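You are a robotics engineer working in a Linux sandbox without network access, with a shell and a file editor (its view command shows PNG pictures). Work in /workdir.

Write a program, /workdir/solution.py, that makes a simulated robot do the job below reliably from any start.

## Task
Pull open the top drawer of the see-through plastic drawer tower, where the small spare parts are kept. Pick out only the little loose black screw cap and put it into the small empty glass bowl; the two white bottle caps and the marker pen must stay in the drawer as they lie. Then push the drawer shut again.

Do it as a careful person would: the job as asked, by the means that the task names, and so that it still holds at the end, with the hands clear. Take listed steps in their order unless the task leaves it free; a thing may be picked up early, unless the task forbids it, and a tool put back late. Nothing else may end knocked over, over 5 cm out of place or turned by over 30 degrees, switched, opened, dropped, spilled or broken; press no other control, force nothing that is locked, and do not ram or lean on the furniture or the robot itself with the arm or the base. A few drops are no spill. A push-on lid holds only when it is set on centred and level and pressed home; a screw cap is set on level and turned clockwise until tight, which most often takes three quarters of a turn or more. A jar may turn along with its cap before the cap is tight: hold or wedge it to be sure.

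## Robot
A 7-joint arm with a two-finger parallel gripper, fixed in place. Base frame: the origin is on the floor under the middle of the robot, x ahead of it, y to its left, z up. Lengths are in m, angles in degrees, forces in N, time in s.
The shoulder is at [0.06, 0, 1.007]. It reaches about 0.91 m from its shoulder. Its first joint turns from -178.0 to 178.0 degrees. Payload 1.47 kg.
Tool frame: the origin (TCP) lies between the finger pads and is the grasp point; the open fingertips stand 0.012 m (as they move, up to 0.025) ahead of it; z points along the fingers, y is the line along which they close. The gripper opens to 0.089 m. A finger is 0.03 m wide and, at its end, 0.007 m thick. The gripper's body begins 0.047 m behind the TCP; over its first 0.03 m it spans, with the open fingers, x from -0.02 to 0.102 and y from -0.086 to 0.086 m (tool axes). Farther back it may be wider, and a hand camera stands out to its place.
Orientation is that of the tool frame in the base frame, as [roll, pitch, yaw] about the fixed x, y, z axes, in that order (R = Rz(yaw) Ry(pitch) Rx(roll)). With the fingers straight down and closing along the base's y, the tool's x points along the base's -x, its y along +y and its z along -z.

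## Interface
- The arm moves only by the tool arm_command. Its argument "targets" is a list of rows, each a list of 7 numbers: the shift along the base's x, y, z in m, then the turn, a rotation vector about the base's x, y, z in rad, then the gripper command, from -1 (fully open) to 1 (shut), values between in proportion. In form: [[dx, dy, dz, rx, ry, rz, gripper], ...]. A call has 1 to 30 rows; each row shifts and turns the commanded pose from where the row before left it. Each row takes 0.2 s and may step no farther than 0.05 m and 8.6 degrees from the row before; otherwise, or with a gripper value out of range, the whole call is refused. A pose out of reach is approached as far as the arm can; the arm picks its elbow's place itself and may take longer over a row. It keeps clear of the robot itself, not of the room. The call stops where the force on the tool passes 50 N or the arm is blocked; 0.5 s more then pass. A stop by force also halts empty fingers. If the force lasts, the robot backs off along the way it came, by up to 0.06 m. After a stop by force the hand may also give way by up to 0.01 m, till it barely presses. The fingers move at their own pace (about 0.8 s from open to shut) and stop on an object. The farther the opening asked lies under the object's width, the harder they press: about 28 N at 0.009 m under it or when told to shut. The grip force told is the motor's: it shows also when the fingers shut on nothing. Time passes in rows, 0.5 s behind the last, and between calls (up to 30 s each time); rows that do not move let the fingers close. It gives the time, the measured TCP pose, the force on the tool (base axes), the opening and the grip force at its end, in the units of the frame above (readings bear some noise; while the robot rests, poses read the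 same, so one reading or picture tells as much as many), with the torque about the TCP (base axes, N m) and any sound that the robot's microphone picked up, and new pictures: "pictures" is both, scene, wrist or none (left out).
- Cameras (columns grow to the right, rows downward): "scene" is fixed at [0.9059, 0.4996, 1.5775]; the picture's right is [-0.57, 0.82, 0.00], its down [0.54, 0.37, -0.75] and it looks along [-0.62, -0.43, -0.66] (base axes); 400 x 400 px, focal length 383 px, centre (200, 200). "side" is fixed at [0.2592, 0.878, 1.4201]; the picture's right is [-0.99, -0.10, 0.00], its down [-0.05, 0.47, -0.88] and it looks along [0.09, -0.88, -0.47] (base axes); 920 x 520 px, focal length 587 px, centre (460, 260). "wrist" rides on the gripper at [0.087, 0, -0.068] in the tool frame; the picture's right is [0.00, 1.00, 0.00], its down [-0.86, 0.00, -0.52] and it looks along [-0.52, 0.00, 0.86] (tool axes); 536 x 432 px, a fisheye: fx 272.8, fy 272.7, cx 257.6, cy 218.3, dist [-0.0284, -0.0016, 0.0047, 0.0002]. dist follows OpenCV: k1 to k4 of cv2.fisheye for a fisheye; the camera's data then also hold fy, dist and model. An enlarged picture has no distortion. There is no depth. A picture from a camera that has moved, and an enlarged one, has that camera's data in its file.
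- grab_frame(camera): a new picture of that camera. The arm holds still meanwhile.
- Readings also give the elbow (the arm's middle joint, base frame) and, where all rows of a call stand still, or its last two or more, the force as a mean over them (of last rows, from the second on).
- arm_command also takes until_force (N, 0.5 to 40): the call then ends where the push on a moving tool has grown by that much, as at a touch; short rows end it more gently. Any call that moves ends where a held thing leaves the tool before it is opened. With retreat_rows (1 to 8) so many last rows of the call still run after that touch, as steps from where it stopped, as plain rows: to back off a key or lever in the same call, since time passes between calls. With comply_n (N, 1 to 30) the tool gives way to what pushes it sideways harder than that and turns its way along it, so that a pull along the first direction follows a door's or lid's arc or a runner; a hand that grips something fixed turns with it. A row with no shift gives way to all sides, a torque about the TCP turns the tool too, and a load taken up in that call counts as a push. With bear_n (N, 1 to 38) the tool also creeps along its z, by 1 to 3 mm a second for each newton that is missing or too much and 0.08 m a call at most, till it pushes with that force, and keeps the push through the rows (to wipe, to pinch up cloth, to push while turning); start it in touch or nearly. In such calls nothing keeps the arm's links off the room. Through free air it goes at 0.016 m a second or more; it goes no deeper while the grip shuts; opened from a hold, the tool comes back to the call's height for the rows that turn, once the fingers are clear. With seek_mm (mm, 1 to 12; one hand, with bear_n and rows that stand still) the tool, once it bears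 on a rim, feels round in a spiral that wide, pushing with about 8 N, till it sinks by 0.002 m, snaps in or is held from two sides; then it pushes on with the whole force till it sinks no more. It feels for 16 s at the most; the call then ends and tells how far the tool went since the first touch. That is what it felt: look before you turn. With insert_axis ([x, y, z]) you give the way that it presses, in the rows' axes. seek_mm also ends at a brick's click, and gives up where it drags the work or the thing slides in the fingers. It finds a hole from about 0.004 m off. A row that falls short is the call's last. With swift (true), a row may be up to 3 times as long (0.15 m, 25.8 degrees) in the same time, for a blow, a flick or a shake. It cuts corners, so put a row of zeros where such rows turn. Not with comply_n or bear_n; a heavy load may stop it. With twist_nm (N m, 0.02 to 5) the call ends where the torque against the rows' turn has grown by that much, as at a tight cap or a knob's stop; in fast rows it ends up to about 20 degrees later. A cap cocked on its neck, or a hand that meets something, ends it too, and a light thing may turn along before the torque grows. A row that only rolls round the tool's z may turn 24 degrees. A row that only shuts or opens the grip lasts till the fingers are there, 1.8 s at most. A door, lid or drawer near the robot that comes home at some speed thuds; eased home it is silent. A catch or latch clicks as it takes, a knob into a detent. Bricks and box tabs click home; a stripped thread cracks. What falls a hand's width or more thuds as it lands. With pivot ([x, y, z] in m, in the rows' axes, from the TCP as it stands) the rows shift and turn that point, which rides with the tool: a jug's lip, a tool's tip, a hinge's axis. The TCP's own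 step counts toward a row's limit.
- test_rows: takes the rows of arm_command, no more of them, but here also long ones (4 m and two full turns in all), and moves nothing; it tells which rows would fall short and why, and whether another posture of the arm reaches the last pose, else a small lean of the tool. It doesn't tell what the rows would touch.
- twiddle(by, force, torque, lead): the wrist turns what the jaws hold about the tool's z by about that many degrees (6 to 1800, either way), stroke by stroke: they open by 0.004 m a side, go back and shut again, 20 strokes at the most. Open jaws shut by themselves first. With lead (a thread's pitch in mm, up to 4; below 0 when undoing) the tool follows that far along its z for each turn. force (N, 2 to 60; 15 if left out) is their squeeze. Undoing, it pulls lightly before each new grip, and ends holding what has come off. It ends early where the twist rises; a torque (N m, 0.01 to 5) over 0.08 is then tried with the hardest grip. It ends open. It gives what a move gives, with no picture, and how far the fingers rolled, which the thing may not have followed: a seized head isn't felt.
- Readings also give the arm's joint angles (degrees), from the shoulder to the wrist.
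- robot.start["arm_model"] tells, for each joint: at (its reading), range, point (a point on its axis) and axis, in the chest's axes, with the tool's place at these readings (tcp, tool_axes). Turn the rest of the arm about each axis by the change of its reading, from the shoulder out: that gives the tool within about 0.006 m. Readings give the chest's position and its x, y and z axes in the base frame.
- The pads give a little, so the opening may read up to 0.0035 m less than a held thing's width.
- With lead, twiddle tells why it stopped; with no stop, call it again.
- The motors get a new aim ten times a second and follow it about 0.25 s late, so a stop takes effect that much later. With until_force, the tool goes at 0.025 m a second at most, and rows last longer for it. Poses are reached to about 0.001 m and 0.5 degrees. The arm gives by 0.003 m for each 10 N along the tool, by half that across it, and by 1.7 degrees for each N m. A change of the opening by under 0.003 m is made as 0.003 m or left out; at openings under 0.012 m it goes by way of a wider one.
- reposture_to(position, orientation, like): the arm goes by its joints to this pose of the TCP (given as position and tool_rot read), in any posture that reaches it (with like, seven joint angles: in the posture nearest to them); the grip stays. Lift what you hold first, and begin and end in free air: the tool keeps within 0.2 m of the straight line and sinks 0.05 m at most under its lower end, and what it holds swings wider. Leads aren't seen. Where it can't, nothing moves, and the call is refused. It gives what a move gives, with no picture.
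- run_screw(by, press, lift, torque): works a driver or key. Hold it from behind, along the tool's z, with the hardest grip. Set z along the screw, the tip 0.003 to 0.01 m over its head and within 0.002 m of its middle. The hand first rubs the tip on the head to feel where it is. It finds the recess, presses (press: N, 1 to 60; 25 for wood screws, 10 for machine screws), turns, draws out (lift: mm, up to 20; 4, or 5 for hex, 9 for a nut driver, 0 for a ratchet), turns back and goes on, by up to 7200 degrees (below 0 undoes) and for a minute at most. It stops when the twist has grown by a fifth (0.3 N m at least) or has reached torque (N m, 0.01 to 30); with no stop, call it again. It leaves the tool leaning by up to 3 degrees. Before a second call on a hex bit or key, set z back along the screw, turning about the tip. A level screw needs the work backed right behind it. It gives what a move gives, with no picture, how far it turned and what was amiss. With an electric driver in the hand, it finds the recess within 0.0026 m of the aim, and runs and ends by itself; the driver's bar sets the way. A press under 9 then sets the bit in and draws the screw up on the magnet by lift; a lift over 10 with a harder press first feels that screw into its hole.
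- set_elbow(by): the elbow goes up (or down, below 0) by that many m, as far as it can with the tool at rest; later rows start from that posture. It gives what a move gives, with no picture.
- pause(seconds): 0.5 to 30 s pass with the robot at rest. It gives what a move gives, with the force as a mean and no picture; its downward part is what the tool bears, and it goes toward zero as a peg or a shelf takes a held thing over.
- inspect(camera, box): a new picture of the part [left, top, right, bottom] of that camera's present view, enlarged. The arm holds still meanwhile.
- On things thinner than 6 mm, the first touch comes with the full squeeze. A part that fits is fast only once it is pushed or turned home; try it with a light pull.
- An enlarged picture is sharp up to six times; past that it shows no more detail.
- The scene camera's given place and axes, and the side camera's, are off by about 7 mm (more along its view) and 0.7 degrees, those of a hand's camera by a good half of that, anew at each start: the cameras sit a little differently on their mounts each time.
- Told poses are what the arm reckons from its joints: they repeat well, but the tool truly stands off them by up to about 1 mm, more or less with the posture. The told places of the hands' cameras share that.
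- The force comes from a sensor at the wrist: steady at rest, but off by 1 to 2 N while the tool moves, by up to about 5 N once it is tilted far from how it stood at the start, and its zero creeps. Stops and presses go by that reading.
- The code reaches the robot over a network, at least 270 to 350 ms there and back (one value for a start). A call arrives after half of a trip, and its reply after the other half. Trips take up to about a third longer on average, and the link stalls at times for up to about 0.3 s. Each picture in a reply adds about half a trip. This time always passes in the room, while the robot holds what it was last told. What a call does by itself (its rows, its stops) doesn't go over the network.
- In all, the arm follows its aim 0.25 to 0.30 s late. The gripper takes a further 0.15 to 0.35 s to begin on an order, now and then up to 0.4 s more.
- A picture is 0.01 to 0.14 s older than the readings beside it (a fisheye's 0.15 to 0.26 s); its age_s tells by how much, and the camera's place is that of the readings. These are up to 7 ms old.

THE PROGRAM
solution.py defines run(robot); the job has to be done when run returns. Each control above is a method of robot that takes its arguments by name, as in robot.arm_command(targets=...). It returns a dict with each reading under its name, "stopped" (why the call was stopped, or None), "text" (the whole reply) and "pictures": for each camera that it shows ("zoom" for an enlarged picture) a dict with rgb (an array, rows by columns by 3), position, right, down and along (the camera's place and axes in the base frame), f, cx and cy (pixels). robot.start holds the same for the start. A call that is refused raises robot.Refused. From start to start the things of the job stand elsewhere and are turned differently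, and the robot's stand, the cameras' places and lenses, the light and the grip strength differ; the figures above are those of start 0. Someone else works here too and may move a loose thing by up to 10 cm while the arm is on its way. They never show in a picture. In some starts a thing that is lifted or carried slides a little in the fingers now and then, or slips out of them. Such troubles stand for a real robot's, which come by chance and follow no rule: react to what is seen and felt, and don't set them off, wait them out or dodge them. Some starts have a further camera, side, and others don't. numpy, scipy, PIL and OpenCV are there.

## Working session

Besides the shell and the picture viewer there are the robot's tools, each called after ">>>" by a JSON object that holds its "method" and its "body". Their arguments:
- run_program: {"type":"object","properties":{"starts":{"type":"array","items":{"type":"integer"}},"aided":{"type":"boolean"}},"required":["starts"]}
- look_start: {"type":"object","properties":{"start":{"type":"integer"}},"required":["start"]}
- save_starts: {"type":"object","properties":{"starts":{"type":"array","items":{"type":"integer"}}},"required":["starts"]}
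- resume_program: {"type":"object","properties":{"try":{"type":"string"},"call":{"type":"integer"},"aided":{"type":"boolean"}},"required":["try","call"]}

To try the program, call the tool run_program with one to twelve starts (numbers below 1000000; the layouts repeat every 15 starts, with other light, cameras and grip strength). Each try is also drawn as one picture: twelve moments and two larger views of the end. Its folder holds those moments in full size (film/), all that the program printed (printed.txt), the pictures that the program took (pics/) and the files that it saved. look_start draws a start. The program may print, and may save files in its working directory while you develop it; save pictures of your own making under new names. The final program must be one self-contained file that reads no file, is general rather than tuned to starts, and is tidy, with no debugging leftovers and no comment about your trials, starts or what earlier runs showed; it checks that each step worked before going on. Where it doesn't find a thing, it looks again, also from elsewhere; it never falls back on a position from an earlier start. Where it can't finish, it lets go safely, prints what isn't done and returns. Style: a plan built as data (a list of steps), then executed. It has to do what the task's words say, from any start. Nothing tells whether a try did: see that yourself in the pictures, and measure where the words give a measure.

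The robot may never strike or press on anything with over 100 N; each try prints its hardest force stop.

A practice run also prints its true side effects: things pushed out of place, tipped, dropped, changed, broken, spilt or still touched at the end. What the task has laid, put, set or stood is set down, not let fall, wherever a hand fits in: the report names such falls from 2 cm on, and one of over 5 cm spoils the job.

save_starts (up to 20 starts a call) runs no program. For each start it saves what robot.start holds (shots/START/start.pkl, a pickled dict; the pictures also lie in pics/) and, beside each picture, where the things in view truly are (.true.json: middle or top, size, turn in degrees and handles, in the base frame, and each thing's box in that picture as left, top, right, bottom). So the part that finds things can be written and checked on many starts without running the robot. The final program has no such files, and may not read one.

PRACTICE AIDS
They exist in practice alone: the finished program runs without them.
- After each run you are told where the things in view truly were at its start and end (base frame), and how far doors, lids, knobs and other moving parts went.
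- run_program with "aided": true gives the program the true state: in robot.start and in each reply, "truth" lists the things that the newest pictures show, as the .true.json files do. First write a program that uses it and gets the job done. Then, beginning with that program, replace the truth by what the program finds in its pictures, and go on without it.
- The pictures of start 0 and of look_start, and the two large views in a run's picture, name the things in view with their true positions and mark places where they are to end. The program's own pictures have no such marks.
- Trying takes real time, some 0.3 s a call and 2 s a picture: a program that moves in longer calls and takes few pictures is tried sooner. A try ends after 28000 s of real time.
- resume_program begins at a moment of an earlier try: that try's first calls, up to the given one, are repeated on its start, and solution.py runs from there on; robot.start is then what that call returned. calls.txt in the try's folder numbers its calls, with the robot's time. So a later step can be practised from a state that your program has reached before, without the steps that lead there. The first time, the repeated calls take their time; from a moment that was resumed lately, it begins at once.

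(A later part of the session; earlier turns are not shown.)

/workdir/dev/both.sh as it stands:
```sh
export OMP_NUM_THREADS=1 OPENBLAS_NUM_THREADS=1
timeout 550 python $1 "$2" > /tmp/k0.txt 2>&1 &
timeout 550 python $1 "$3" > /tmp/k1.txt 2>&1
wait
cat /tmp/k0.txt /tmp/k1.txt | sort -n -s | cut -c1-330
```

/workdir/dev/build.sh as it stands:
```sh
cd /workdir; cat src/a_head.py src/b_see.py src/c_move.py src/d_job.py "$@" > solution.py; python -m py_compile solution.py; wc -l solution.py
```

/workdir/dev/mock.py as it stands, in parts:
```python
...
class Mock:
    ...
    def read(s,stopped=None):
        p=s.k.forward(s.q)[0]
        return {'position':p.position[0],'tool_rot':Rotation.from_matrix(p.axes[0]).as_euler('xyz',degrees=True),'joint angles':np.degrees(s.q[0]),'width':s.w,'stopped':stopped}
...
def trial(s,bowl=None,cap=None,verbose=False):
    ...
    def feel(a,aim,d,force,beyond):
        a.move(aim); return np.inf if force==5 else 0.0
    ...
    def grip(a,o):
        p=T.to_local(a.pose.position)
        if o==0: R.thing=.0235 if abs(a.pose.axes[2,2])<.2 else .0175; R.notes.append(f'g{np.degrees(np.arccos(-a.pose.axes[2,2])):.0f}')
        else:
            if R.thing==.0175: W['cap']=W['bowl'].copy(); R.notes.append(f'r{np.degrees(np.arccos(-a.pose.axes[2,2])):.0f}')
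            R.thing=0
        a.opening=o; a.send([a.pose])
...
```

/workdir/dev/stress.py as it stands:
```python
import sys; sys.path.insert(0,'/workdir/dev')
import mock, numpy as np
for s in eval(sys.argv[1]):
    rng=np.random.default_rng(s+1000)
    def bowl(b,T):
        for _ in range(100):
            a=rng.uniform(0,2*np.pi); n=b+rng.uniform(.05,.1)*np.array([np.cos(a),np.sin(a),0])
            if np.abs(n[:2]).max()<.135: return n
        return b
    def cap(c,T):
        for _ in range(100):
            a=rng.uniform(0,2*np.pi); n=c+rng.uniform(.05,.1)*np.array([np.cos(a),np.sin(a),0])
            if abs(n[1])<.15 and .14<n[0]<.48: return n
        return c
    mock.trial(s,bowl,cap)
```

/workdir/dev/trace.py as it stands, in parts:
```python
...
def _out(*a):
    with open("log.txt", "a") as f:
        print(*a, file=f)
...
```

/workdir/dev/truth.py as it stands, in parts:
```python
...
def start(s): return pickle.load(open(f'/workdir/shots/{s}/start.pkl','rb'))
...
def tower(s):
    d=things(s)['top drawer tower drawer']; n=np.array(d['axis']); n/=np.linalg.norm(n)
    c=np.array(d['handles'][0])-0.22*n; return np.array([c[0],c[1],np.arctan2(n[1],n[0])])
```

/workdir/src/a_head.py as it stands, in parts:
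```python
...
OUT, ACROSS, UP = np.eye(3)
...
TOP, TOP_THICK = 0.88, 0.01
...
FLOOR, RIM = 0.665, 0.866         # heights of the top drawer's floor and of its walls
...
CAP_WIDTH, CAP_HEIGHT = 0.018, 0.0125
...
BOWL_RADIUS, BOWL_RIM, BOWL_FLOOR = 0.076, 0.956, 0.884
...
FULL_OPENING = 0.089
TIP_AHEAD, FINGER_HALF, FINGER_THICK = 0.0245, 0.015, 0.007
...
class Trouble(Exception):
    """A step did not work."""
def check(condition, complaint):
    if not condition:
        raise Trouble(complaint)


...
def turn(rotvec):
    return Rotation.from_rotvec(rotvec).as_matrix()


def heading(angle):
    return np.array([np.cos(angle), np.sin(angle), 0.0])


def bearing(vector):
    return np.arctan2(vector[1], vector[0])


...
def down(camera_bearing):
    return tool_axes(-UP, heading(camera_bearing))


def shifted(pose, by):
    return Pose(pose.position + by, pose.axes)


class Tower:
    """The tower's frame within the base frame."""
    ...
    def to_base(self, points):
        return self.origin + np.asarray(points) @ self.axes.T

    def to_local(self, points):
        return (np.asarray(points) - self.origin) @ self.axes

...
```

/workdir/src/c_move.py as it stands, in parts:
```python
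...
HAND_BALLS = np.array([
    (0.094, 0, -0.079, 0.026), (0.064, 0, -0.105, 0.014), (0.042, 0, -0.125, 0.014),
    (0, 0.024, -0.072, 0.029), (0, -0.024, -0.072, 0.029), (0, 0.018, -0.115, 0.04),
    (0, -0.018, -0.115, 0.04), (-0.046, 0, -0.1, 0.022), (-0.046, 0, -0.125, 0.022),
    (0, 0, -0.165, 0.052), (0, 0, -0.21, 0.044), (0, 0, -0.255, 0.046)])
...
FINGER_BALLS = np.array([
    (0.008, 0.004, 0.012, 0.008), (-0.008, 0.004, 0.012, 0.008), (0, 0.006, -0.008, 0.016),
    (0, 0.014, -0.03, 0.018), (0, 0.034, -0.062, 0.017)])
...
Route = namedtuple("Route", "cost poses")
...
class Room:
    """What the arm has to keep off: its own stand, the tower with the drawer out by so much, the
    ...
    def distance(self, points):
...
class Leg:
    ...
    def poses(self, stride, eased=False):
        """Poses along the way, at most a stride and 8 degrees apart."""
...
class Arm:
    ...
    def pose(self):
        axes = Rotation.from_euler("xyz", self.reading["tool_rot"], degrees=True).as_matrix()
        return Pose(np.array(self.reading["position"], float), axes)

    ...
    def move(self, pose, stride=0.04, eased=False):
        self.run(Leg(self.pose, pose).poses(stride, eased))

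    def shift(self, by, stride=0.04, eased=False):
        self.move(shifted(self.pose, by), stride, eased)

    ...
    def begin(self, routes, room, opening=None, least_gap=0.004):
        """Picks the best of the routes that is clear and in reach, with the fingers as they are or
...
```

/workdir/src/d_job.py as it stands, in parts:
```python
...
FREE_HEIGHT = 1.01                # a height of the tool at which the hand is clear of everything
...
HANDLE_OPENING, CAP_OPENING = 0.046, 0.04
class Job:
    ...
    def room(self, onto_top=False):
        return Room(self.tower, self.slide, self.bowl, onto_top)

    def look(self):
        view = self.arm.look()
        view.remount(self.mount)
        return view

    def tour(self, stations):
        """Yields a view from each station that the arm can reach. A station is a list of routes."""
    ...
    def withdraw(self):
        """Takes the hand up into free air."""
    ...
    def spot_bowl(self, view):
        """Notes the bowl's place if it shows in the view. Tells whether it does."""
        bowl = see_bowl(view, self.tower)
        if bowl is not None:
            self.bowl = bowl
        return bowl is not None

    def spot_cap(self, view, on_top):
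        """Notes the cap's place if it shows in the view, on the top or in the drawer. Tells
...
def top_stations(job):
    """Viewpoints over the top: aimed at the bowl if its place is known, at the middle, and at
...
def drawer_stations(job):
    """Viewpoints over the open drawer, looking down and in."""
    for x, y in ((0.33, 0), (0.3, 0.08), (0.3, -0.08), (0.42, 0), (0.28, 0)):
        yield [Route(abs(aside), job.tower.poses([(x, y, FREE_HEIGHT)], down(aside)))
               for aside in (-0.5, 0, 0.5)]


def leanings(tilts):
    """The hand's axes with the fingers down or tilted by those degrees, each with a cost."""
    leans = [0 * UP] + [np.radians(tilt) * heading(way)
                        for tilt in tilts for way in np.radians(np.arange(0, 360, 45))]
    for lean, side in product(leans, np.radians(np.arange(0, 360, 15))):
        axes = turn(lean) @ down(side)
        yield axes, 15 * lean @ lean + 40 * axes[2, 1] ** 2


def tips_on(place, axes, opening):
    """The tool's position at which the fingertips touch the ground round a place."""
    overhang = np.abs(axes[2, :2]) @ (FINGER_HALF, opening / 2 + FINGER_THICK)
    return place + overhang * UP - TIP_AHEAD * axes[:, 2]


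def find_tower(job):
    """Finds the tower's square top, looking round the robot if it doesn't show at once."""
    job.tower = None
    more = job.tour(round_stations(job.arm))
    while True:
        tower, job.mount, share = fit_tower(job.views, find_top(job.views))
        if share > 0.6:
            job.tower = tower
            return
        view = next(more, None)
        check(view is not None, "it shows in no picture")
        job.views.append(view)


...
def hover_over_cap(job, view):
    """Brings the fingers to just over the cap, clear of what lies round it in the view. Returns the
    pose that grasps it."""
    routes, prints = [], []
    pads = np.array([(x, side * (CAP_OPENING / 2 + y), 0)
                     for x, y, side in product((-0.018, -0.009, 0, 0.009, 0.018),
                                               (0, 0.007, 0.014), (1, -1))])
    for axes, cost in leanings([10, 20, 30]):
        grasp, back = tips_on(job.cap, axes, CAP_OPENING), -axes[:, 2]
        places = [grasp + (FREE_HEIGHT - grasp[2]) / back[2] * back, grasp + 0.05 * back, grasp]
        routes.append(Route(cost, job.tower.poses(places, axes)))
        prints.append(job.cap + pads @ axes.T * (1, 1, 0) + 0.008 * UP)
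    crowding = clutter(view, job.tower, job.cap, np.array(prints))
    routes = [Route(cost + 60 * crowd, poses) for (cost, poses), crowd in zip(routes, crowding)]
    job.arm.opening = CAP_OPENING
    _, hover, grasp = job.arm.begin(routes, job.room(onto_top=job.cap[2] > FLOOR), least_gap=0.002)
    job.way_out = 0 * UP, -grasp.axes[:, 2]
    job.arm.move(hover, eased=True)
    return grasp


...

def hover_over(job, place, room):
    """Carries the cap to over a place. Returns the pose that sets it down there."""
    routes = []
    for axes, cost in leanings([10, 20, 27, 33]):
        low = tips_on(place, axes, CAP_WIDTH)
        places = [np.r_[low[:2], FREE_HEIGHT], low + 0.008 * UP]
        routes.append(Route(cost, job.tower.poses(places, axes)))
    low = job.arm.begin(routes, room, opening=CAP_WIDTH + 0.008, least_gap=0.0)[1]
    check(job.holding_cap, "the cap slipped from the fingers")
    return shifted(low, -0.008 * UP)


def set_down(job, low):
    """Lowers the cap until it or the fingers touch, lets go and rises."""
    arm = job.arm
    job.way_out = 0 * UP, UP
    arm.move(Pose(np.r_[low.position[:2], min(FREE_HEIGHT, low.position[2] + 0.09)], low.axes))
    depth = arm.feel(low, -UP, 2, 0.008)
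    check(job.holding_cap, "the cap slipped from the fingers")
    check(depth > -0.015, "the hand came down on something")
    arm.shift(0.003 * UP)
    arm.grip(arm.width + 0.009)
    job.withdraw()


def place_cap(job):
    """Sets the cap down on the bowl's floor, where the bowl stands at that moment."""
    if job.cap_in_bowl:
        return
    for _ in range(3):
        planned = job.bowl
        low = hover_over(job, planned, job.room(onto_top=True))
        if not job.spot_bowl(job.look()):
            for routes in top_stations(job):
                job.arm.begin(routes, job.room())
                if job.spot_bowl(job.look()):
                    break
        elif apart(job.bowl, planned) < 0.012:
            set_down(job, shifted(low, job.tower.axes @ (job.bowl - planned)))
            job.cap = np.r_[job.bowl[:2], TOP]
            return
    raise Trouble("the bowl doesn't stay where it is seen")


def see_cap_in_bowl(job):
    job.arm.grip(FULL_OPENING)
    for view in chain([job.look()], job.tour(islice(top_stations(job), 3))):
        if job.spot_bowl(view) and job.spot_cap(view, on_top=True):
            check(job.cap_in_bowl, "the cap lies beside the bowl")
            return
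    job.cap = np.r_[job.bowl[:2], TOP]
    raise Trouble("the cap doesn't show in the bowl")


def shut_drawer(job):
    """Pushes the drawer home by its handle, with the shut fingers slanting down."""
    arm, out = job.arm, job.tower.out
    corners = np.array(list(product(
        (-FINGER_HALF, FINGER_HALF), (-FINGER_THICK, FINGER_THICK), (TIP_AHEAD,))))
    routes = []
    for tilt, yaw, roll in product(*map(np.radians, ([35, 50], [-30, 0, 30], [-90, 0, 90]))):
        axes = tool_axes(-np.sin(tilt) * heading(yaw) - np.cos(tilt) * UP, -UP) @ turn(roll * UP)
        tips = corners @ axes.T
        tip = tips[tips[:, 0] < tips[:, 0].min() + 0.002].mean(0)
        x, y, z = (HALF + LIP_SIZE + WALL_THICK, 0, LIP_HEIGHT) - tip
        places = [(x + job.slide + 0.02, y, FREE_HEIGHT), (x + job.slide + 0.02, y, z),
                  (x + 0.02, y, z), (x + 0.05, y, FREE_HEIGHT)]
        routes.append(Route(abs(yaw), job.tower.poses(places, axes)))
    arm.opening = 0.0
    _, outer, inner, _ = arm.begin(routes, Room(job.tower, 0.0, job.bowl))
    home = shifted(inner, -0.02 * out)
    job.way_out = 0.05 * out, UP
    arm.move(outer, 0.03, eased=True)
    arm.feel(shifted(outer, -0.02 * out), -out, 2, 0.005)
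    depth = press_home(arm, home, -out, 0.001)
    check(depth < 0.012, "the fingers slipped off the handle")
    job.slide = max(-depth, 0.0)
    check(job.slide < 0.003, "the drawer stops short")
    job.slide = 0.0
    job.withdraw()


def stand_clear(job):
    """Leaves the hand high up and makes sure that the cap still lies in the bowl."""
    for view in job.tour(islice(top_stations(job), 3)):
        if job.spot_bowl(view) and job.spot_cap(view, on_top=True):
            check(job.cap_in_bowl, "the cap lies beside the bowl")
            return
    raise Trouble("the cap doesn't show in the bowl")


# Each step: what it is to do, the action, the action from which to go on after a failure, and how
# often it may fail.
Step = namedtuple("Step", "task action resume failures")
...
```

```bash
cd /workdir; cat > /tmp/g.py <<'E'
import sys; sys.path.insert(0,'/workdir/dev')
from mock import *
T=Tower(0.7,0,np.pi); b=np.array([0,0,BOWL_FLOOR]); room=Room(T,0,b,True)
opening=.026
finger = FINGER_BALLS + (0, opening / 2, 0, 0)
hand = np.vstack([HAND_BALLS, finger, finger * (1, -1, 1, 1)])
for tilt in (20,27,30,33,36,40,45,50):
  for off in (0,.01,.02,-.01):
    out=[]
    for side in (0,45,90,135,180):
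        axes=turn(np.radians(tilt)*ACROSS)@down(np.radians(side))   # fingers lean to -x
        for lift in (0.008,):
            p=tips_on(b+(-off,0,0),axes,CAP_WIDTH)+lift*UP
            c=T.to_base(p+hand[:,:3]@axes.T); g=room.distance(c)-hand[:,3]
            out.append(f'{g.min()*1000:5.1f}({g.argmin():2d})')
    print(tilt,off,axes[:,2],' '.join(out))
E
python /tmp/g.py
```

```text
20 0 [-0.342  0.    -0.94 ]  10.4(21)  -5.0(16) -13.0(16)  -5.0(16)  10.4(16)
20 0.01 [-0.342  0.    -0.94 ]   9.2( 0)   0.3(16)  -6.0(16)   0.3(16)  12.3(13)
20 0.02 [-0.342  0.    -0.94 ]  -0.6( 0)   2.9( 0)   3.2(16)   6.9(16)  11.7(18)
20 -0.01 [-0.342  0.    -0.94 ]   6.7(16)  -6.4(16)  -9.8(16)  -6.4(16)   6.7(16)
27 0 [-0.454  0.    -0.891]   4.8(16) -12.0(16) -14.8(16) -12.0(16)   4.8(21)
27 0.01 [-0.454  0.    -0.891]   8.7(16)  -8.5(16) -15.2(16)  -8.5(16)   8.7(21)
27 0.02 [-0.454  0.    -0.891]   6.0( 0)  -1.3(16)  -5.2(16)  -1.3(16)   7.9( 7)
27 -0.01 [-0.454  0.    -0.891]   1.4(16)  -7.5(16) -13.6( 3)  -7.5(16)   1.4(16)
30 0 [-0.5    0.    -0.866]   2.0(16) -13.8(16) -14.9( 3) -13.8(16)   2.0(21)
30 0.01 [-0.5    0.    -0.866]   6.0(16) -12.3(16) -18.1(16) -12.3(16)   6.0(21)
30 0.02 [-0.5    0.    -0.866]   9.0( 0)  -4.8(16)  -8.1(16)  -4.8(16)   4.0( 7)
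30 -0.01 [-0.5    0.    -0.866]  -2.0( 3)  -9.9( 3) -16.1( 3)  -9.9( 3)  -2.0( 3)
33 0 [-0.545  0.    -0.839]  -1.0( 3) -13.5(16) -19.0( 3) -13.5(16)  -1.0( 3)
33 0.01 [-0.545  0.    -0.839]   3.2(16) -16.2(16) -19.0(16) -16.2(16)   3.2(21)
33 0.02 [-0.545  0.    -0.839]   7.4(16)  -8.0(16) -11.0(16)  -8.0(16)   0.7( 7)
33 -0.01 [-0.545  0.    -0.839]  -5.3( 3) -12.2( 3) -17.8( 3) -12.2( 3)  -5.3( 3)
36 0 [-0.588  0.    -0.809]  -5.0( 3) -14.7( 3) -22.6( 3) -14.7( 3)  -5.0( 3)
36 0.01 [-0.588  0.    -0.809]   0.2(16) -19.4(16) -18.4( 3) -19.4(16)   0.2(21)
36 0.02 [-0.588  0.    -0.809]   4.7(16) -10.6(16) -13.9(16) -10.6(16)  -1.6( 7)
36 -0.01 [-0.588  0.    -0.809]  -8.6( 3) -13.9( 3) -18.2( 3) -13.9( 3)  -8.6( 3)
40 0 [-0.643  0.    -0.766] -10.3( 3) -18.9( 3) -25.5( 3) -18.9( 3) -10.3( 3)
40 0.01 [-0.643  0.    -0.766]  -4.9( 3) -17.4(16) -24.6( 3) -17.4(16)  -4.9( 3)
40 0.02 [-0.643  0.    -0.766]   0.8(16) -13.7(16) -17.8(16) -13.7(16)  -2.6( 7)
40 -0.01 [-0.643  0.    -0.766] -12.4( 3) -15.1( 3) -17.0(15) -15.1( 3) -12.4( 3)
45 0 [-0.707  0.    -0.707] -16.7( 3) -22.2( 3) -22.8( 3) -22.2( 3) -16.7( 3)
45 0.01 [-0.707  0.    -0.707] -12.3( 3) -23.4( 3) -31.2( 3) -23.4( 3) -12.3( 3)
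45 0.02 [-0.707  0.    -0.707]  -5.4( 3) -17.5(16) -21.2( 3) -17.5(16)  -5.4( 3)
45 -0.01 [-0.707  0.    -0.707] -16.1( 3) -14.4( 3) -20.4(15) -14.4( 3) -16.1( 3)
50 0 [-0.766  0.    -0.643] -22.3( 3) -21.3( 3) -18.3( 3) -21.3( 3) -22.3( 4)
50 0.01 [-0.766  0.    -0.643] -19.7( 3) -30.0( 3) -28.2( 3) -30.0( 3) -19.7( 3)
50 0.02 [-0.766  0.    -0.643] -12.5( 3) -22.8( 3) -25.8( 3) -22.8( 3) -12.5( 3)
50 -0.01 [-0.766  0.    -0.643] -17.2( 3) -17.0(15) -18.4(15) -17.0(15) -17.2( 3)
```

```bash
cd /workdir; cp -r src src_v1; python - <<'E'
import re
p='/workdir/src/d_job.py'; s=open(p).read()
a=s.index('def leanings(tilts):'); b=s.index('def find_tower(job):')
s=s[:a]+'''def descents(place, opening, tilts, way=0.0):
    """The ways down to a place along the fingers, which are upright or tilted by those degrees.
    Each is a cost, the hand's axes, and the tool's positions in free air and with the fingertips on
    the ground. Tilted fingers go a little farther, so that their low corner comes to the place."""
    leans = [0 * UP] + [np.radians(tilt) * heading(way + aside)
                        for tilt in tilts for aside in np.radians(np.arange(0, 360, 45))]
    for lean, side in product(leans, np.radians(np.arange(0, 360, 15))):
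        axes = turn(lean) @ down(way + side)
        overhang = np.abs(axes[2, :2]) @ (FINGER_HALF, opening / 2 + FINGER_THICK)
        tips = place + np.r_[FINGER_HALF * axes[2, 0] * axes[:2, 0], overhang]
        low = tips - TIP_AHEAD * axes[:, 2]
        high = low + (FREE_HEIGHT - low[2]) / axes[2, 2] * axes[:, 2]
        yield 15 * lean @ lean + 40 * axes[2, 1] ** 2, axes, high, low


'''+s[b:]
s=s.replace('''    for axes, cost in leanings([10, 20, 30]):
        grasp, back = tips_on(job.cap, axes, CAP_OPENING), -axes[:, 2]
        places = [grasp + (FREE_HEIGHT - grasp[2]) / back[2] * back, grasp + 0.05 * back, grasp]
        routes.append(Route(cost, job.tower.poses(places, axes)))
''','''    for cost, axes, high, low in descents(job.cap, CAP_OPENING, [10, 20, 30, 40]):
        routes.append(Route(cost, job.tower.poses([high, low - 0.05 * axes[:, 2], low], axes)))
''')
a=s.index('def hover_over(job, place, room):'); b=s.index('def place_cap(job):')
s=s[:a]+'''def hover_over(job, place, room):
    """Carries the cap to over a place. Returns the pose that sets it down there."""
    outward = bearing(place - job.tower.to_local(job.arm.model.shoulder))
    routes = [Route(cost, job.tower.poses([high, low + 0.008 * UP], axes))
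              for cost, axes, high, low in descents(place, CAP_WIDTH, [10, 20, 28, 34], outward)]
    low = job.arm.begin(routes, room, opening=CAP_WIDTH + 0.008, least_gap=0.0)[1]
    check(job.holding_cap, "the cap slipped from the fingers")
    return shifted(low, -0.008 * UP)


def set_down(job, low):
    """Lowers the cap until it or the fingers touch, lets go and rises."""
    arm, fingers = job.arm, low.axes[:, 2]
    job.way_out = 0 * UP, -fingers
    arm.move(shifted(low, -0.09 * fingers))
    depth = arm.feel(low, fingers, 2, 0.008)
    check(job.holding_cap, "the cap slipped from the fingers")
    check(depth > -0.015, "the hand came down on something")
    arm.shift(0.003 * UP)
    arm.grip(arm.width + 0.009)
    job.withdraw()


'''+s[b:]
a=s.index('def see_cap_in_bowl(job):'); b=s.index('def shut_drawer(job):')
s=s[:a]+'''def confirm_cap_in_bowl(job, views):
    job.cap = np.r_[job.bowl[:2], TOP]
    for view in views:
        if job.spot_bowl(view) and job.spot_cap(view, on_top=True):
            check(job.cap_in_bowl, "the cap lies beside the bowl")
            return
    raise Trouble("the cap doesn't show in the bowl")


def see_cap_in_bowl(job):
    job.arm.grip(FULL_OPENING)
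    confirm_cap_in_bowl(job, chain([job.look()], job.tour(islice(top_stations(job), 3))))


'''+s[b:]
a=s.index('def stand_clear(job):'); b=s.index('# Each step: what it is to do')
s=s[:a]+'''def stand_clear(job):
    """Leaves the hand high up, where it sees that the cap still lies in the bowl."""
    confirm_cap_in_bowl(job, job.tour(islice(top_stations(job), 3)))


'''+s[b:]
s=s.replace('''            job.cap = np.r_[job.bowl[:2], TOP]
            return
    raise Trouble("the bowl doesn't stay''','''            return
    raise Trouble("the bowl doesn't stay''')
open(p,'w').write(s)
E
cat > dev/stress2.py <<'E'
import sys; sys.path.insert(0,'/workdir/dev')
import mock, numpy as np
for s in eval(sys.argv[1]):
    L=s%15
    def bowl(b,T):
        w=b-T.to_local(np.array([.06,0,0])); w[2]=0; r=np.linalg.norm(w)
        return b+w/r*min(.1,[.82,.835,.85][s//15%3]-r)
    def cap(c,T):
        return np.array([[.15,.165,.18][s//15%3],[0,.06,-.06][s%3],c[2]])
    mock.trial(s,bowl,cap if s%2 else None)
E
bash dev/both.sh dev/stress.py "[11,19,20,26]" "[1,13,23,43,50]"; bash dev/both.sh dev/stress2.py "[1,4,5,8,13,16,19,20,23,28]" "[31,34,35,38,43,3,11,17,27,41]"
```

```text
1 ok  10s rows 291 [-0.05  -0.098] r=0.78 [0.398 0.086] u u u g90 u u u g0 r20 
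11 ok  10s rows 289 [0.045 0.126] r=0.57 [0.165 0.049] u g90 u u u u g40 u u r0 u u 
13 ok  9s rows 317 [-0.122 -0.101] r=0.78 [ 0.348 -0.005] g90 u g0 r20 u 
19 ok  9s rows 297 [-0.015 -0.003] r=0.68 [0.16  0.019] u g90 u u u u g40 u r10 u 
20 ok  9s rows 270 [ 0.034 -0.059] r=0.81 [0.344 0.039] g90 u g0 r28 u 
23 ok  9s rows 321 [-0.089  0.002] r=0.77 [ 0.352 -0.047] u u g90 u u u u g0 r20 
26 ok  9s rows 292 [0.006 0.133] r=0.60 [ 0.184 -0.031] u g90 u u u u g40 u r0 u u 
43 ok  9s rows 316 [-0.041 -0.054] r=0.74 [0.186 0.056] g90 g30 r20 
50 ok  9s rows 270 [ 0.026 -0.029] r=0.79 [ 0.322 -0.001] g90 u g0 r20 
1 BAD 33s rows 163 [-0.084 -0.126] r=0.82 [0.15 0.06] u u u g90 u u u ['Could not pick up the black cap: the arm has no clear way there.', 'Not done: pick up the black cap; set the cap down in the bowl; see that the cap lies in the bowl; push the drawer shut; stand clear with the cap in the bowl.']
3 BAD 33s rows 163 [-0.037  0.035] r=0.69 [0.15 0.  ] u u g90 u u u ['Could not pick up the black cap: the arm has no clear way there.', 'Not done: pick up the black cap; set the cap down in the bowl; see that the cap lies in the bowl; push the drawer shut; stand clear with the cap in the bowl.']
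4 ok  9s rows 299 [-0.102 -0.124] r=0.82 [0.25 0.  ] u u g90 u u u u g10 r28 
5 ok  9s rows 279 [ 0.056 -0.083] r=0.82 [ 0.15 -0.06] g90 u g40 r28 
8 ok  9s rows 317 [-0.082 -0.107] r=0.82 [0.278 0.   ] u u g90 u u u u g10 r28 
11 BAD 32s rows 160 [-0.101  0.041] r=0.74 [ 0.15 -0.06] u g90 u u u u ['Could not pick up the black cap: the arm has no clear way there.', 'Not done: pick up the black cap; set the cap down in the bowl; see that the cap lies in the bowl; push the drawer shut; stand clear with the cap in the bowl.']
13 ok  10s rows 328 [-0.141 -0.057] r=0.82 [0.15 0.06] g90 u g40 r28 
16 ok  9s rows 292 [-0.088 -0.129] r=0.82 [0.363 0.   ] g90 u u u g0 r28 u 
17 ok  9s rows 292 [-0.039  0.072] r=0.67 [ 0.165 -0.06 ] g90 u u u g40 r10 
19 ok  10s rows 304 [-0.111 -0.13 ] r=0.83 [0.165 0.06 ] u g90 u u u u g40 u u r34 
20 ok  9s rows 270 [ 0.048 -0.096] r=0.83 [ 0.268 -0.   ] g90 u g10 r34 u 
23 ok  9s rows 332 [-0.095 -0.115] r=0.84 [ 0.165 -0.06 ] u u g90 u u u u g40 u r34 
27 ok  9s rows 324 [-0.15  -0.009] r=0.60 [0.165 0.   ] u u u u g90 u g40 r10 u 
28 ok  9s rows 319 [-0.153 -0.049] r=0.83 [ 0.261 -0.   ] u g90 u g10 r34 u u 
31 ok  9s rows 299 [-0.088 -0.129] r=0.82 [0.18 0.06] g90 u u g40 u r28 u 
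34 ok  9s rows 334 [-0.111 -0.13 ] r=0.83 [0.25 0.  ] g90 u u u u g10 r34 
35 BAD 30s rows 228 [ 0.04  -0.109] r=0.85 [ 0.18 -0.06] u g90 g30 r34 ['Could not set the cap down in the bowl: the arm has no clear way there.', 'Not done: set the cap down in the bowl; see that the cap lies in the bowl; push the drawer shut; stand clear with the cap in the bowl.']
38 BAD 30s rows 246 [-0.107 -0.124] r=0.85 [0.278 0.   ] u g90 u u u u g10 r0 ['Could not set the cap down in the bowl: the arm has no clear way there.', 'Not done: set the cap down in the bowl; see that the cap lies in the bowl; push the drawer shut; stand clear with the cap in the bowl.']
41 ok  10s rows 331 [-0.101  0.041] r=0.74 [ 0.18 -0.06] g90 u u u u g40 u r20 
43 ok  9s rows 325 [-0.153 -0.049] r=0.83 [0.18 0.06] g90 g30 r34 
```

```bash
cd /workdir; cat > dev/mkfaults.py <<'E'
import sys; sys.path.insert(0,'/workdir/dev'); import truth
modes=eval(sys.argv[1])
table={tuple(round(v) for v in truth.start(s)['joint angles'])+(round(truth.start(s)['pictures']['scene']['position'][0],3),):m for s,m in modes.items()}
assert len(table)==len(modes)
open('/workdir/dev/faults.py','w').write(f'\n_TABLE={table!r}\n'+open('/workdir/dev/faults_body.py').read())
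E
cat > dev/faults_body.py <<'E'
_run0 = run
def run(robot):
    global PLAN, front_likeness
    st = robot.start
    key = min(_TABLE, key=lambda k: np.abs(np.array(k) - np.r_[st["joint angles"], st["pictures"]["scene"]["position"][0]]) @ np.r_[np.ones(7), 300])
    mode = _TABLE[key]
    print("MODE", mode); _out("MODE", mode)
    done = []
    def after(name, extra):
        global PLAN
        old = [s.action for s in PLAN if s.task.startswith(name)][0]
        def new(job):
            old(job)
            if not done:
                done.append(1); _out("FAULT"); extra(job)
        PLAN = [Step(s.task, new if s.action is old else s.action, new if s.resume is old else s.resume, s.failures) for s in PLAN]
    def drop(job):
        job.arm.grip(0.03); job.arm.grip(0.0)
    def lay(place):
        def f(job):
            p = place(job)
            set_down(job, hover_over(job, p, job.room(onto_top=p[2] > FLOOR))); job.arm.grip(0.0)
        return f
    def beside(job, d=0.125):
        c = [job.bowl + d * heading(a) for a in np.radians(np.arange(0, 360, 15))]
        p = min(c, key=lambda p: np.abs(p[:2]).max()); p[2] = TOP
        return p
    if mode == "high":
        after("pick up", drop)
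    if mode == "low":
        def f(job):
            job.arm.shift(-0.25 * UP + 0.25 * job.arm.pose.axes[:, 2] * (1, 1, 0) / -job.arm.pose.axes[2, 2], eased=True); drop(job)
            job.arm.shift(0.25 * UP - 0.25 * job.arm.pose.axes[:, 2] * (1, 1, 0) / -job.arm.pose.axes[2, 2], eased=True)
        after("pick up", f)
    if mode == "top":
        def f(job):
            hover_over(job, beside(job), job.room(onto_top=True)); drop(job)
        after("pick up", f)
    if mode == "bowl":
        def f(job):
            hover_over(job, job.bowl, job.room(onto_top=True)); drop(job)
        after("pick up", f)
    if mode == "beside":
        after("pick up", lay(lambda job: beside(job, 0.105)))
    if mode in ("back", "side", "front"):
        def f(job):
            p = np.array({"back": (0.18, 0.0, FLOOR), "side": (0.24, -0.135, FLOOR), "front": (0.45, 0.0, FLOOR)}[mode])
            routes = [Route(c, job.tower.poses([h, l - 0.05 * a[:, 2], l], a)) for c, a, h, l in descents(p, CAP_OPENING, [10, 20, 30, 40])]
            low = job.arm.begin(routes, job.room(), opening=0.03, least_gap=0.002)[2]
            set_down(job, low); job.arm.grip(0.0)
        after("pick up", f)
    if mode == "wrongface":
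        old = front_likeness
        front_likeness = lambda v, t: old(v, t) * (1 if v.name == "wrist" and v.lens is not st["pictures"]["wrist"] else -1)
    if mode == "blind":
        for p in st["pictures"].values():
            p["rgb"] = np.full_like(p["rgb"], 90)
    if mode == "reopen":
        def f(job):
            for s in PLAN[3:6]:
                s.action(job)
            for v in job.tour(islice(drawer_stations(job), 1)):
                pass
            shut_drawer(job)
        after("push the drawer", f)
    if mode == "giveup":
        def no(job):
            raise Trouble("test")
        PLAN = [s._replace(action=no) if s.task.startswith("set the cap") else s for s in PLAN]
    _run0(robot)
E
python dev/mkfaults.py "{15:'high',16:'low',17:'top',18:'bowl',19:'back',21:'side',22:'beside',23:'wrongface',24:'blind',25:'reopen',26:'giveup',29:'front'}"; bash dev/build.sh dev/trace.py dev/faults.py
```

```text
1230 solution.py
```

>>> {"method": "run_program", "body": {"starts": [15,16,17,18,19,21,22,23,24,25,26,29]}}

```text
start 15: the program ran to its end; ended at 178 s after 88 calls; force stops 0; side effects: none; picture: runs/013_start15/film.png
truly, at the start (base frame, m): top drawer tower drawer middle [0.633, 0.004, 0.729], slid to 0.0 (shut 0.0, open 0.304); small glass bowl middle [0.609, 0.036, 0.92], turned -110.0 degrees
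truly, at the end (base frame, m): top drawer tower drawer middle [0.633, 0.004, 0.729], slid to -0.0 (shut 0.0, open 0.304); vial cap middle [0.61, 0.036, 0.891], turned 109.0 degrees; small glass bowl middle [0.609, 0.036, 0.92], turned -110.0 degrees
truly, parts that move: top drawer tower drawer slides from 0 (shut) to 304 (open) mm: 0 at the start, 0 to 304.2 on the way, -0 at the end; red dye lid turns from 0 (shut) to 165 (open) degrees: -0 at the start, -0 to -0 on the way, -0 at the end; yellow dye lid turns from 0 (shut) to 165 (open) degrees: -0 at the start, -0 to -0 on the way, -0 at the end; second drawer tower drawer slides from 0 (shut) to 304 (open) mm: 0 at the start, 0 to 0 on the way, 0 at the end
MODE high
Could not set the cap down in the bowl: the cap slipped from the fingers.
Done: the cap lies in the bowl and the drawer is shut.

start 16: the program ran to its end; ended at 190 s after 87 calls; force stops 0; side effects: none; picture: runs/013_start16/film.png
truly, at the start (base frame, m): top drawer tower drawer middle [0.595, 0.4, 0.729], slid to 0.0 (shut 0.0, open 0.304); small glass bowl middle [0.616, 0.465, 0.92], turned -57.0 degrees
truly, at the end (base frame, m): top drawer tower drawer middle [0.595, 0.4, 0.729], slid to -0.0 (shut 0.0, open 0.304); vial cap middle [0.62, 0.465, 0.891], turned 14.0 degrees; small glass bowl middle [0.616, 0.465, 0.92], turned -57.0 degrees
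truly, parts that move: top drawer tower drawer slides from 0 (shut) to 304 (open) mm: 0 at the start, 0 to 304.2 on the way, -0 at the end; red dye lid turns from 0 (shut) to 165 (open) degrees: -0 at the start, -0 to -0 on the way, -0 at the end; yellow dye lid turns from 0 (shut) to 165 (open) degrees: -0 at the start, -0 to -0 on the way, -0 at the end; second drawer tower drawer slides from 0 (shut) to 304 (open) mm: 0 at the start, 0 to 0 on the way, 0 at the end
MODE low
Could not set the cap down in the bowl: the cap slipped from the fingers.
Done: the cap lies in the bowl and the drawer is shut.

start 17: the program ran to its end; ended at 185 s after 92 calls; force stops 0; side effects: none; picture: runs/013_start17/film.png
truly, at the start (base frame, m): top drawer tower drawer middle [0.595, 0.4, 0.729], slid to 0.0 (shut 0.0, open 0.304); small glass bowl middle [0.557, 0.279, 0.92], turned -89.0 degrees
truly, at the end (base frame, m): top drawer tower drawer middle [0.291, 0.4, 0.729], slid to 0.3042 (shut 0.0, open 0.304); small glass bowl middle [0.613, 0.3, 0.92], turned -89.0 degrees
truly, parts that move: top drawer tower drawer slides from 0 (shut) to 304 (open) mm: 0 at the start, 0 to 304.2 on the way, 304.2 at the end; red dye lid turns from 0 (shut) to 165 (open) degrees: -0 at the start, -0 to -0 on the way, -0 at the end; second drawer tower drawer slides from 0 (shut) to 304 (open) mm: 0 at the start, 0 to 0 on the way, 0 at the end; yellow dye lid turns from 0 (shut) to 165 (open) degrees: -0 at the start, -0 to -0 on the way, -0 at the end
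MODE top
Could not set the cap down in the bowl: the cap slipped from the fingers.
Could not pick up the black cap: the arm has no clear way there.
Could not pick up the black cap: the arm has no clear way there.
Could not pick up the black cap: the arm has no clear way there.
Could not pick up the black cap: the arm has no clear way there.
Could not pick up the black cap: the arm has no clear way there.
Could not pick up the black cap: the arm has no clear way there.
Could not pick up the black cap: the arm has no clear way there.
Not done: pick up the black cap; set the cap down in the bowl; see that the cap lies in the bowl; push the drawer shut; stand clear with the cap in the bowl.

start 18: the program ran to its end; ended at 151 s after 76 calls; force stops 0; side effects: none; picture: runs/013_start18/film.png
truly, at the start (base frame, m): top drawer tower drawer middle [0.595, 0.4, 0.729], slid to 0.0 (shut 0.0, open 0.304); small glass bowl middle [0.557, 0.312, 0.92], turned 69.0 degrees
truly, at the end (base frame, m): top drawer tower drawer middle [0.595, 0.4, 0.729], slid to -0.0 (shut 0.0, open 0.304); vial cap middle [0.559, 0.31, 0.891], turned 152.0 degrees; small glass bowl middle [0.557, 0.312, 0.92], turned 69.0 degrees
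truly, parts that move: top drawer tower drawer slides from 0 (shut) to 304 (open) mm: 0 at the start, 0 to 304.2 on the way, -0 at the end; red dye lid turns from 0 (shut) to 165 (open) degrees: -0 at the start, -0 to -0 on the way, -0 at the end; yellow dye lid turns from 0 (shut) to 165 (open) degrees: -0 at the start, -0 to -0 on the way, -0 at the end; second drawer tower drawer slides from 0 (shut) to 304 (open) mm: 0 at the start, 0 to 0 on the way, 0 at the end
MODE bowl
Could not set the cap down in the bowl: the cap slipped from the fingers.
Done: the cap lies in the bowl and the drawer is shut.

start 19: the program ran to its end; ended at 258 s after 122 calls; force stops 0; side effects: none; picture: runs/013_start19/film.png
truly, at the start (base frame, m): top drawer tower drawer middle [0.703, -0.138, 0.729], slid to 0.0 (shut 0.0, open 0.304); small glass bowl middle [0.782, -0.115, 0.92], turned 177.0 degrees
truly, at the end (base frame, m): top drawer tower drawer middle [0.488, 0.077, 0.729], slid to 0.3042 (shut 0.0, open 0.304); vial cap middle [0.591, -0.025, 0.672], turned 122.0 degrees; small glass bowl middle [0.782, -0.115, 0.92], turned 177.0 degrees; red dye lid middle [0.507, 0.116, 0.682], turned to -0.0 degrees (shut 0.0, open 165.0); bottle cap middle [0.506, 0.116, 0.672], turned 135.0 degrees; yellow dye lid middle [0.57, 0.095, 0.682], turned to -0.0 degrees (shut 0.0, open 165.0); bottle cap middle [0.57, 0.095, 0.672], turned 135.0 degrees; marker pen middle [0.449, -0.053, 0.674], turned 135.0 degrees
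truly, parts that move: top drawer tower drawer slides from 0 (shut) to 304 (open) mm: 0 at the start, 0 to 304.2 on the way, 304.2 at the end; yellow dye lid turns from 0 (shut) to 165 (open) degrees: -0 at the start, -0 to -0 on the way, -0 at the end; second drawer tower drawer slides from 0 (shut) to 304 (open) mm: 0 at the start, 0 to 0 on the way, 0 at the end; red dye lid turns from 0 (shut) to 165 (open) degrees: -0 at the start, -0 to -0 on the way, -0 at the end; third drawer tower drawer slides from 0 (shut) to 304 (open) mm: 0 at the start, 0 to 0 on the way, 0 at the end
MODE back
Could not set the cap down in the bowl: the cap slipped from the fingers.
Could not pick up the black cap: the cap is no longer there.
Could not pick up the black cap: the cap is no longer there.
Could not pick up the black cap: the cap is no longer there.
Could not pick up the black cap: the cap is no longer there.
Could not pick up the black cap: the cap is no longer there.
Could not pick up the black cap: the cap is no longer there.
Could not pick up the black cap: the cap is no longer there.
Not done: pick up the black cap; set the cap down in the bowl; see that the cap lies in the bowl; push the drawer shut; stand clear with the cap in the bowl.

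start 21: the program ran to its end; ended at 275 s after 120 calls; force stops 0; side effects: none; picture: runs/013_start21/film.png
truly, at the start (base frame, m): top drawer tower drawer middle [0.633, 0.216, 0.729], slid to 0.0 (shut 0.0, open 0.304); small glass bowl middle [0.54, 0.224, 0.92], turned -120.0 degrees
truly, at the end (base frame, m): top drawer tower drawer middle [0.418, 0.431, 0.729], slid to 0.3042 (shut 0.0, open 0.304); vial cap middle [0.581, 0.476, 0.672], turned 179.0 degrees; small glass bowl middle [0.54, 0.224, 0.92], turned -120.0 degrees; red dye lid middle [0.417, 0.536, 0.682], turned to -0.0 degrees (shut 0.0, open 165.0); marker pen middle [0.359, 0.366, 0.674], turned 135.0 degrees; bottle cap middle [0.416, 0.535, 0.672], turned 135.0 degrees; yellow dye lid middle [0.48, 0.514, 0.682], turned to -0.0 degrees (shut 0.0, open 165.0); bottle cap middle [0.48, 0.514, 0.672], turned 135.0 degrees
truly, parts that move: top drawer tower drawer slides from 0 (shut) to 304 (open) mm: 0 at the start, 0 to 304.2 on the way, 304.2 at the end; red dye lid turns from 0 (shut) to 165 (open) degrees: -0 at the start, -0 to -0 on the way, -0 at the end; yellow dye lid turns from 0 (shut) to 165 (open) degrees: -0 at the start, -0 to -0 on the way, -0 at the end; second drawer tower drawer slides from 0 (shut) to 304 (open) mm: 0 at the start, 0 to 0 on the way, 0 at the end
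MODE side
Could not set the cap down in the bowl: the cap slipped from the fingers.
Could not pick up the black cap: the cap is no longer there.
Could not pick up the black cap: the cap is no longer there.
Could not pick up the black cap: the cap is no longer there.
Could not pick up the black cap: the cap is no longer there.
Could not pick up the black cap: the cap is no longer there.
Could not pick up the black cap: the cap is no longer there.
Could not pick up the black cap: the cap is no longer there.
Not done: pick up the black cap; set the cap down in the bowl; see that the cap lies in the bowl; push the drawer shut; stand clear with the cap in the bowl.

start 22: the program ran to its end; ended at 253 s after 143 calls; force stops 0; side effects: none; picture: runs/013_start22/film.png
truly, at the start (base frame, m): top drawer tower drawer middle [0.739, -0.102, 0.729], slid to 0.0 (shut 0.0, open 0.304); small glass bowl middle [0.765, 0.028, 0.92], turned 117.0 degrees
truly, at the end (base frame, m): top drawer tower drawer middle [0.524, 0.113, 0.729], slid to 0.3042 (shut 0.0, open 0.304); vial cap middle [0.74, -0.072, 0.886], turned 69.0 degrees; small glass bowl middle [0.765, 0.028, 0.92], turned 117.0 degrees; marker pen middle [0.476, 0.059, 0.674], turned 135.0 degrees
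truly, parts that move: top drawer tower drawer slides from 0 (shut) to 304 (open) mm: 0 at the start, 0 to 304.2 on the way, 304.2 at the end; red dye lid turns from 0 (shut) to 165 (open) degrees: -0 at the start, -0 to -0 on the way, -0 at the end; yellow dye lid turns from 0 (shut) to 165 (open) degrees: -0 at the start, -0 to -0 on the way, -0 at the end; second drawer tower drawer slides from 0 (shut) to 304 (open) mm: 0 at the start, 0 to 0 on the way, 0 at the end
MODE beside
Could not set the cap down in the bowl: the cap slipped from the fingers.
Could not pick up the black cap: the cap is no longer there.
Could not pick up the black cap: the cap is no longer there.
Could not pick up the black cap: the cap is no longer there.
Could not pick up the black cap: the cap is no longer there.
Could not pick up the black cap: the cap is no longer there.
Could not pick up the black cap: the cap is no longer there.
Could not pick up the black cap: the cap is no longer there.
Not done: pick up the black cap; set the cap down in the bowl; see that the cap lies in the bowl; push the drawer shut; stand clear with the cap in the bowl.

start 23: the program ran to its end; ended at 159 s after 77 calls; force stops 0; side effects: none; picture: runs/013_start23/film.png
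truly, at the start (base frame, m): top drawer tower drawer middle [0.4, -0.595, 0.729], slid to 0.0 (shut 0.0, open 0.304); small glass bowl middle [0.479, -0.644, 0.92], turned 139.0 degrees
truly, at the end (base frame, m): top drawer tower drawer middle [0.4, -0.595, 0.729], slid to -0.0 (shut 0.0, open 0.304); vial cap middle [0.485, -0.654, 0.891], turned -56.0 degrees; small glass bowl middle [0.479, -0.644, 0.92], turned 139.0 degrees
truly, parts that move: top drawer tower drawer slides from 0 (shut) to 304 (open) mm: 0 at the start, 0 to 304.2 on the way, -0 at the end; second drawer tower drawer slides from 0 (shut) to 304 (open) mm: 0 at the start, 0 to 0 on the way, 0 at the end; red dye lid turns from 0 (shut) to 165 (open) degrees: -0 at the start, -0 to -0 on the way, -0 at the end; yellow dye lid turns from 0 (shut) to 165 (open) degrees: -0 at the start, -0 to -0 on the way, -0 at the end
MODE wrongface
Done: the cap lies in the bowl and the drawer is shut.

start 24: the program ran to its end; ended at 39 s after 24 calls; force stops 0; side effects: none; picture: runs/013_start24/film.png
truly, at the start (base frame, m): top drawer tower drawer middle [0.633, -0.138, 0.729], slid to 0.0 (shut 0.0, open 0.304); small glass bowl middle [0.692, -0.054, 0.92], turned 22.0 degrees
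truly, at the end (base frame, m): top drawer tower drawer middle [0.633, -0.138, 0.729], slid to 0.0 (shut 0.0, open 0.304); small glass bowl middle [0.692, -0.054, 0.92], turned 22.0 degrees
truly, parts that move: top drawer tower drawer slides from 0 (shut) to 304 (open) mm: 0 at the start, 0 to 0 on the way, 0 at the end
MODE blind
Passing over a viewpoint: the arm has no clear way there.
Could not find the drawer tower: it shows in no picture.
Not done: find the drawer tower; find the tower's front; find the glass bowl; draw the top drawer out by its handle; hook the fingers behind the drawer's front; pull the drawer fully open; pick up the black cap; set the cap down in the bowl; see that the cap lies in the bowl; push the drawer shut; stand clear with the cap in the bowl.

start 25: the program ran to its end; ended at 206 s after 98 calls; force stops 0; side effects: none; picture: runs/013_start25/film.png
truly, at the start (base frame, m): top drawer tower drawer middle [0.739, -0.173, 0.729], slid to 0.0 (shut 0.0, open 0.304); small glass bowl middle [0.767, -0.032, 0.92], turned 67.0 degrees
truly, at the end (base frame, m): top drawer tower drawer middle [0.739, -0.173, 0.729], slid to -0.0 (shut 0.0, open 0.304); vial cap middle [0.765, -0.031, 0.891], turned 13.0 degrees; small glass bowl middle [0.767, -0.032, 0.92], turned 67.0 degrees
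truly, parts that move: top drawer tower drawer slides from 0 (shut) to 304 (open) mm: 0 at the start, 0 to 304.2 on the way, -0 at the end; red dye lid turns from 0 (shut) to 165 (open) degrees: -0 at the start, -0 to -0 on the way, -0 at the end; second drawer tower drawer slides from 0 (shut) to 304 (open) mm: 0 at the start, 0 to 0 on the way, 0 at the end; yellow dye lid turns from 0 (shut) to 165 (open) degrees: -0 at the start, -0 to -0 on the way, -0 at the end
MODE reopen
Done: the cap lies in the bowl and the drawer is shut.

start 26: the program ran to its end; ended at 115 s after 55 calls; force stops 0; side effects: none; picture: runs/013_start26/film.png
truly, at the start (base frame, m): top drawer tower drawer middle [0.703, -0.138, 0.729], slid to 0.0 (shut 0.0, open 0.304); small glass bowl middle [0.659, -0.212, 0.92], turned 109.0 degrees
truly, at the end (base frame, m): top drawer tower drawer middle [0.488, 0.077, 0.729], slid to 0.3041 (shut 0.0, open 0.304); vial cap middle [0.533, 0.034, 0.672], turned 141.0 degrees; small glass bowl middle [0.659, -0.212, 0.92], turned 109.0 degrees; red dye lid middle [0.504, 0.118, 0.682], turned to -0.0 degrees (shut 0.0, open 165.0); yellow dye lid middle [0.568, 0.097, 0.682], turned to -0.0 degrees (shut 0.0, open 165.0); marker pen middle [0.448, -0.052, 0.674], turned 135.0 degrees
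truly, parts that move: top drawer tower drawer slides from 0 (shut) to 304 (open) mm: 0 at the start, 0 to 304.2 on the way, 304.1 at the end; second drawer tower drawer slides from 0 (shut) to 304 (open) mm: 0 at the start, 0 to 0 on the way, 0 at the end; red dye lid turns from 0 (shut) to 165 (open) degrees: -0 at the start, -0 to -0 on the way, -0 at the end; yellow dye lid turns from 0 (shut) to 165 (open) degrees: -0 at the start, -0 to -0 on the way, -0 at the end
MODE giveup
Could not set the cap down in the bowl: test.
Could not set the cap down in the bowl: test.
Could not set the cap down in the bowl: test.
Could not set the cap down in the bowl: test.
Could not set the cap down in the bowl: test.
Could not set the cap down in the bowl: test.
Not done: set the cap down in the bowl; see that the cap lies in the bowl; push the drawer shut; stand clear with the cap in the bowl.

start 29: the program ran to its end; ended at 174 s after 80 calls; force stops 0; side effects: none; picture: runs/013_start29/film.png
truly, at the start (base frame, m): top drawer tower drawer middle [0.703, -0.138, 0.729], slid to 0.0 (shut 0.0, open 0.304); small glass bowl middle [0.699, -0.211, 0.92], turned 82.0 degrees
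truly, at the end (base frame, m): top drawer tower drawer middle [0.488, 0.077, 0.729], slid to 0.3042 (shut 0.0, open 0.304); vial cap middle [0.366, 0.184, 0.672], turned 178.0 degrees; small glass bowl middle [0.699, -0.211, 0.92], turned 82.0 degrees; marker pen middle [0.458, 0.041, 0.674], turned 135.0 degrees; red dye lid middle [0.516, 0.21, 0.682], turned to -0.0 degrees (shut 0.0, open 165.0); yellow dye lid middle [0.579, 0.189, 0.682], turned to -0.0 degrees (shut 0.0, open 165.0)
truly, parts that move: top drawer tower drawer slides from 0 (shut) to 304 (open) mm: 0 at the start, 0 to 304.2 on the way, 304.2 at the end; red dye lid turns from 0 (shut) to 165 (open) degrees: -0 at the start, -0 to -0 on the way, -0 at the end; yellow dye lid turns from 0 (shut) to 165 (open) degrees: -0 at the start, -0 to -0 on the way, -0 at the end; second drawer tower drawer slides from 0 (shut) to 304 (open) mm: 0 at the start, 0 to 0 on the way, 0 at the end
MODE front
Could not set the cap down in the bowl: the cap slipped from the fingers.
Could not pick up the black cap: the arm has no clear way there.
Could not pick up the black cap: the arm has no clear way there.
Could not pick up the black cap: the arm has no clear way there.
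Could not pick up the black cap: the arm has no clear way there.
Could not pick up the black cap: the arm has no clear way there.
Could not pick up the black cap: the arm has no clear way there.
Could not pick up the black cap: the arm has no clear way there.
Not done: pick up the black cap; set the cap down in the bowl; see that the cap lies in the bowl; push the drawer shut; stand clear with the cap in the bowl.
```

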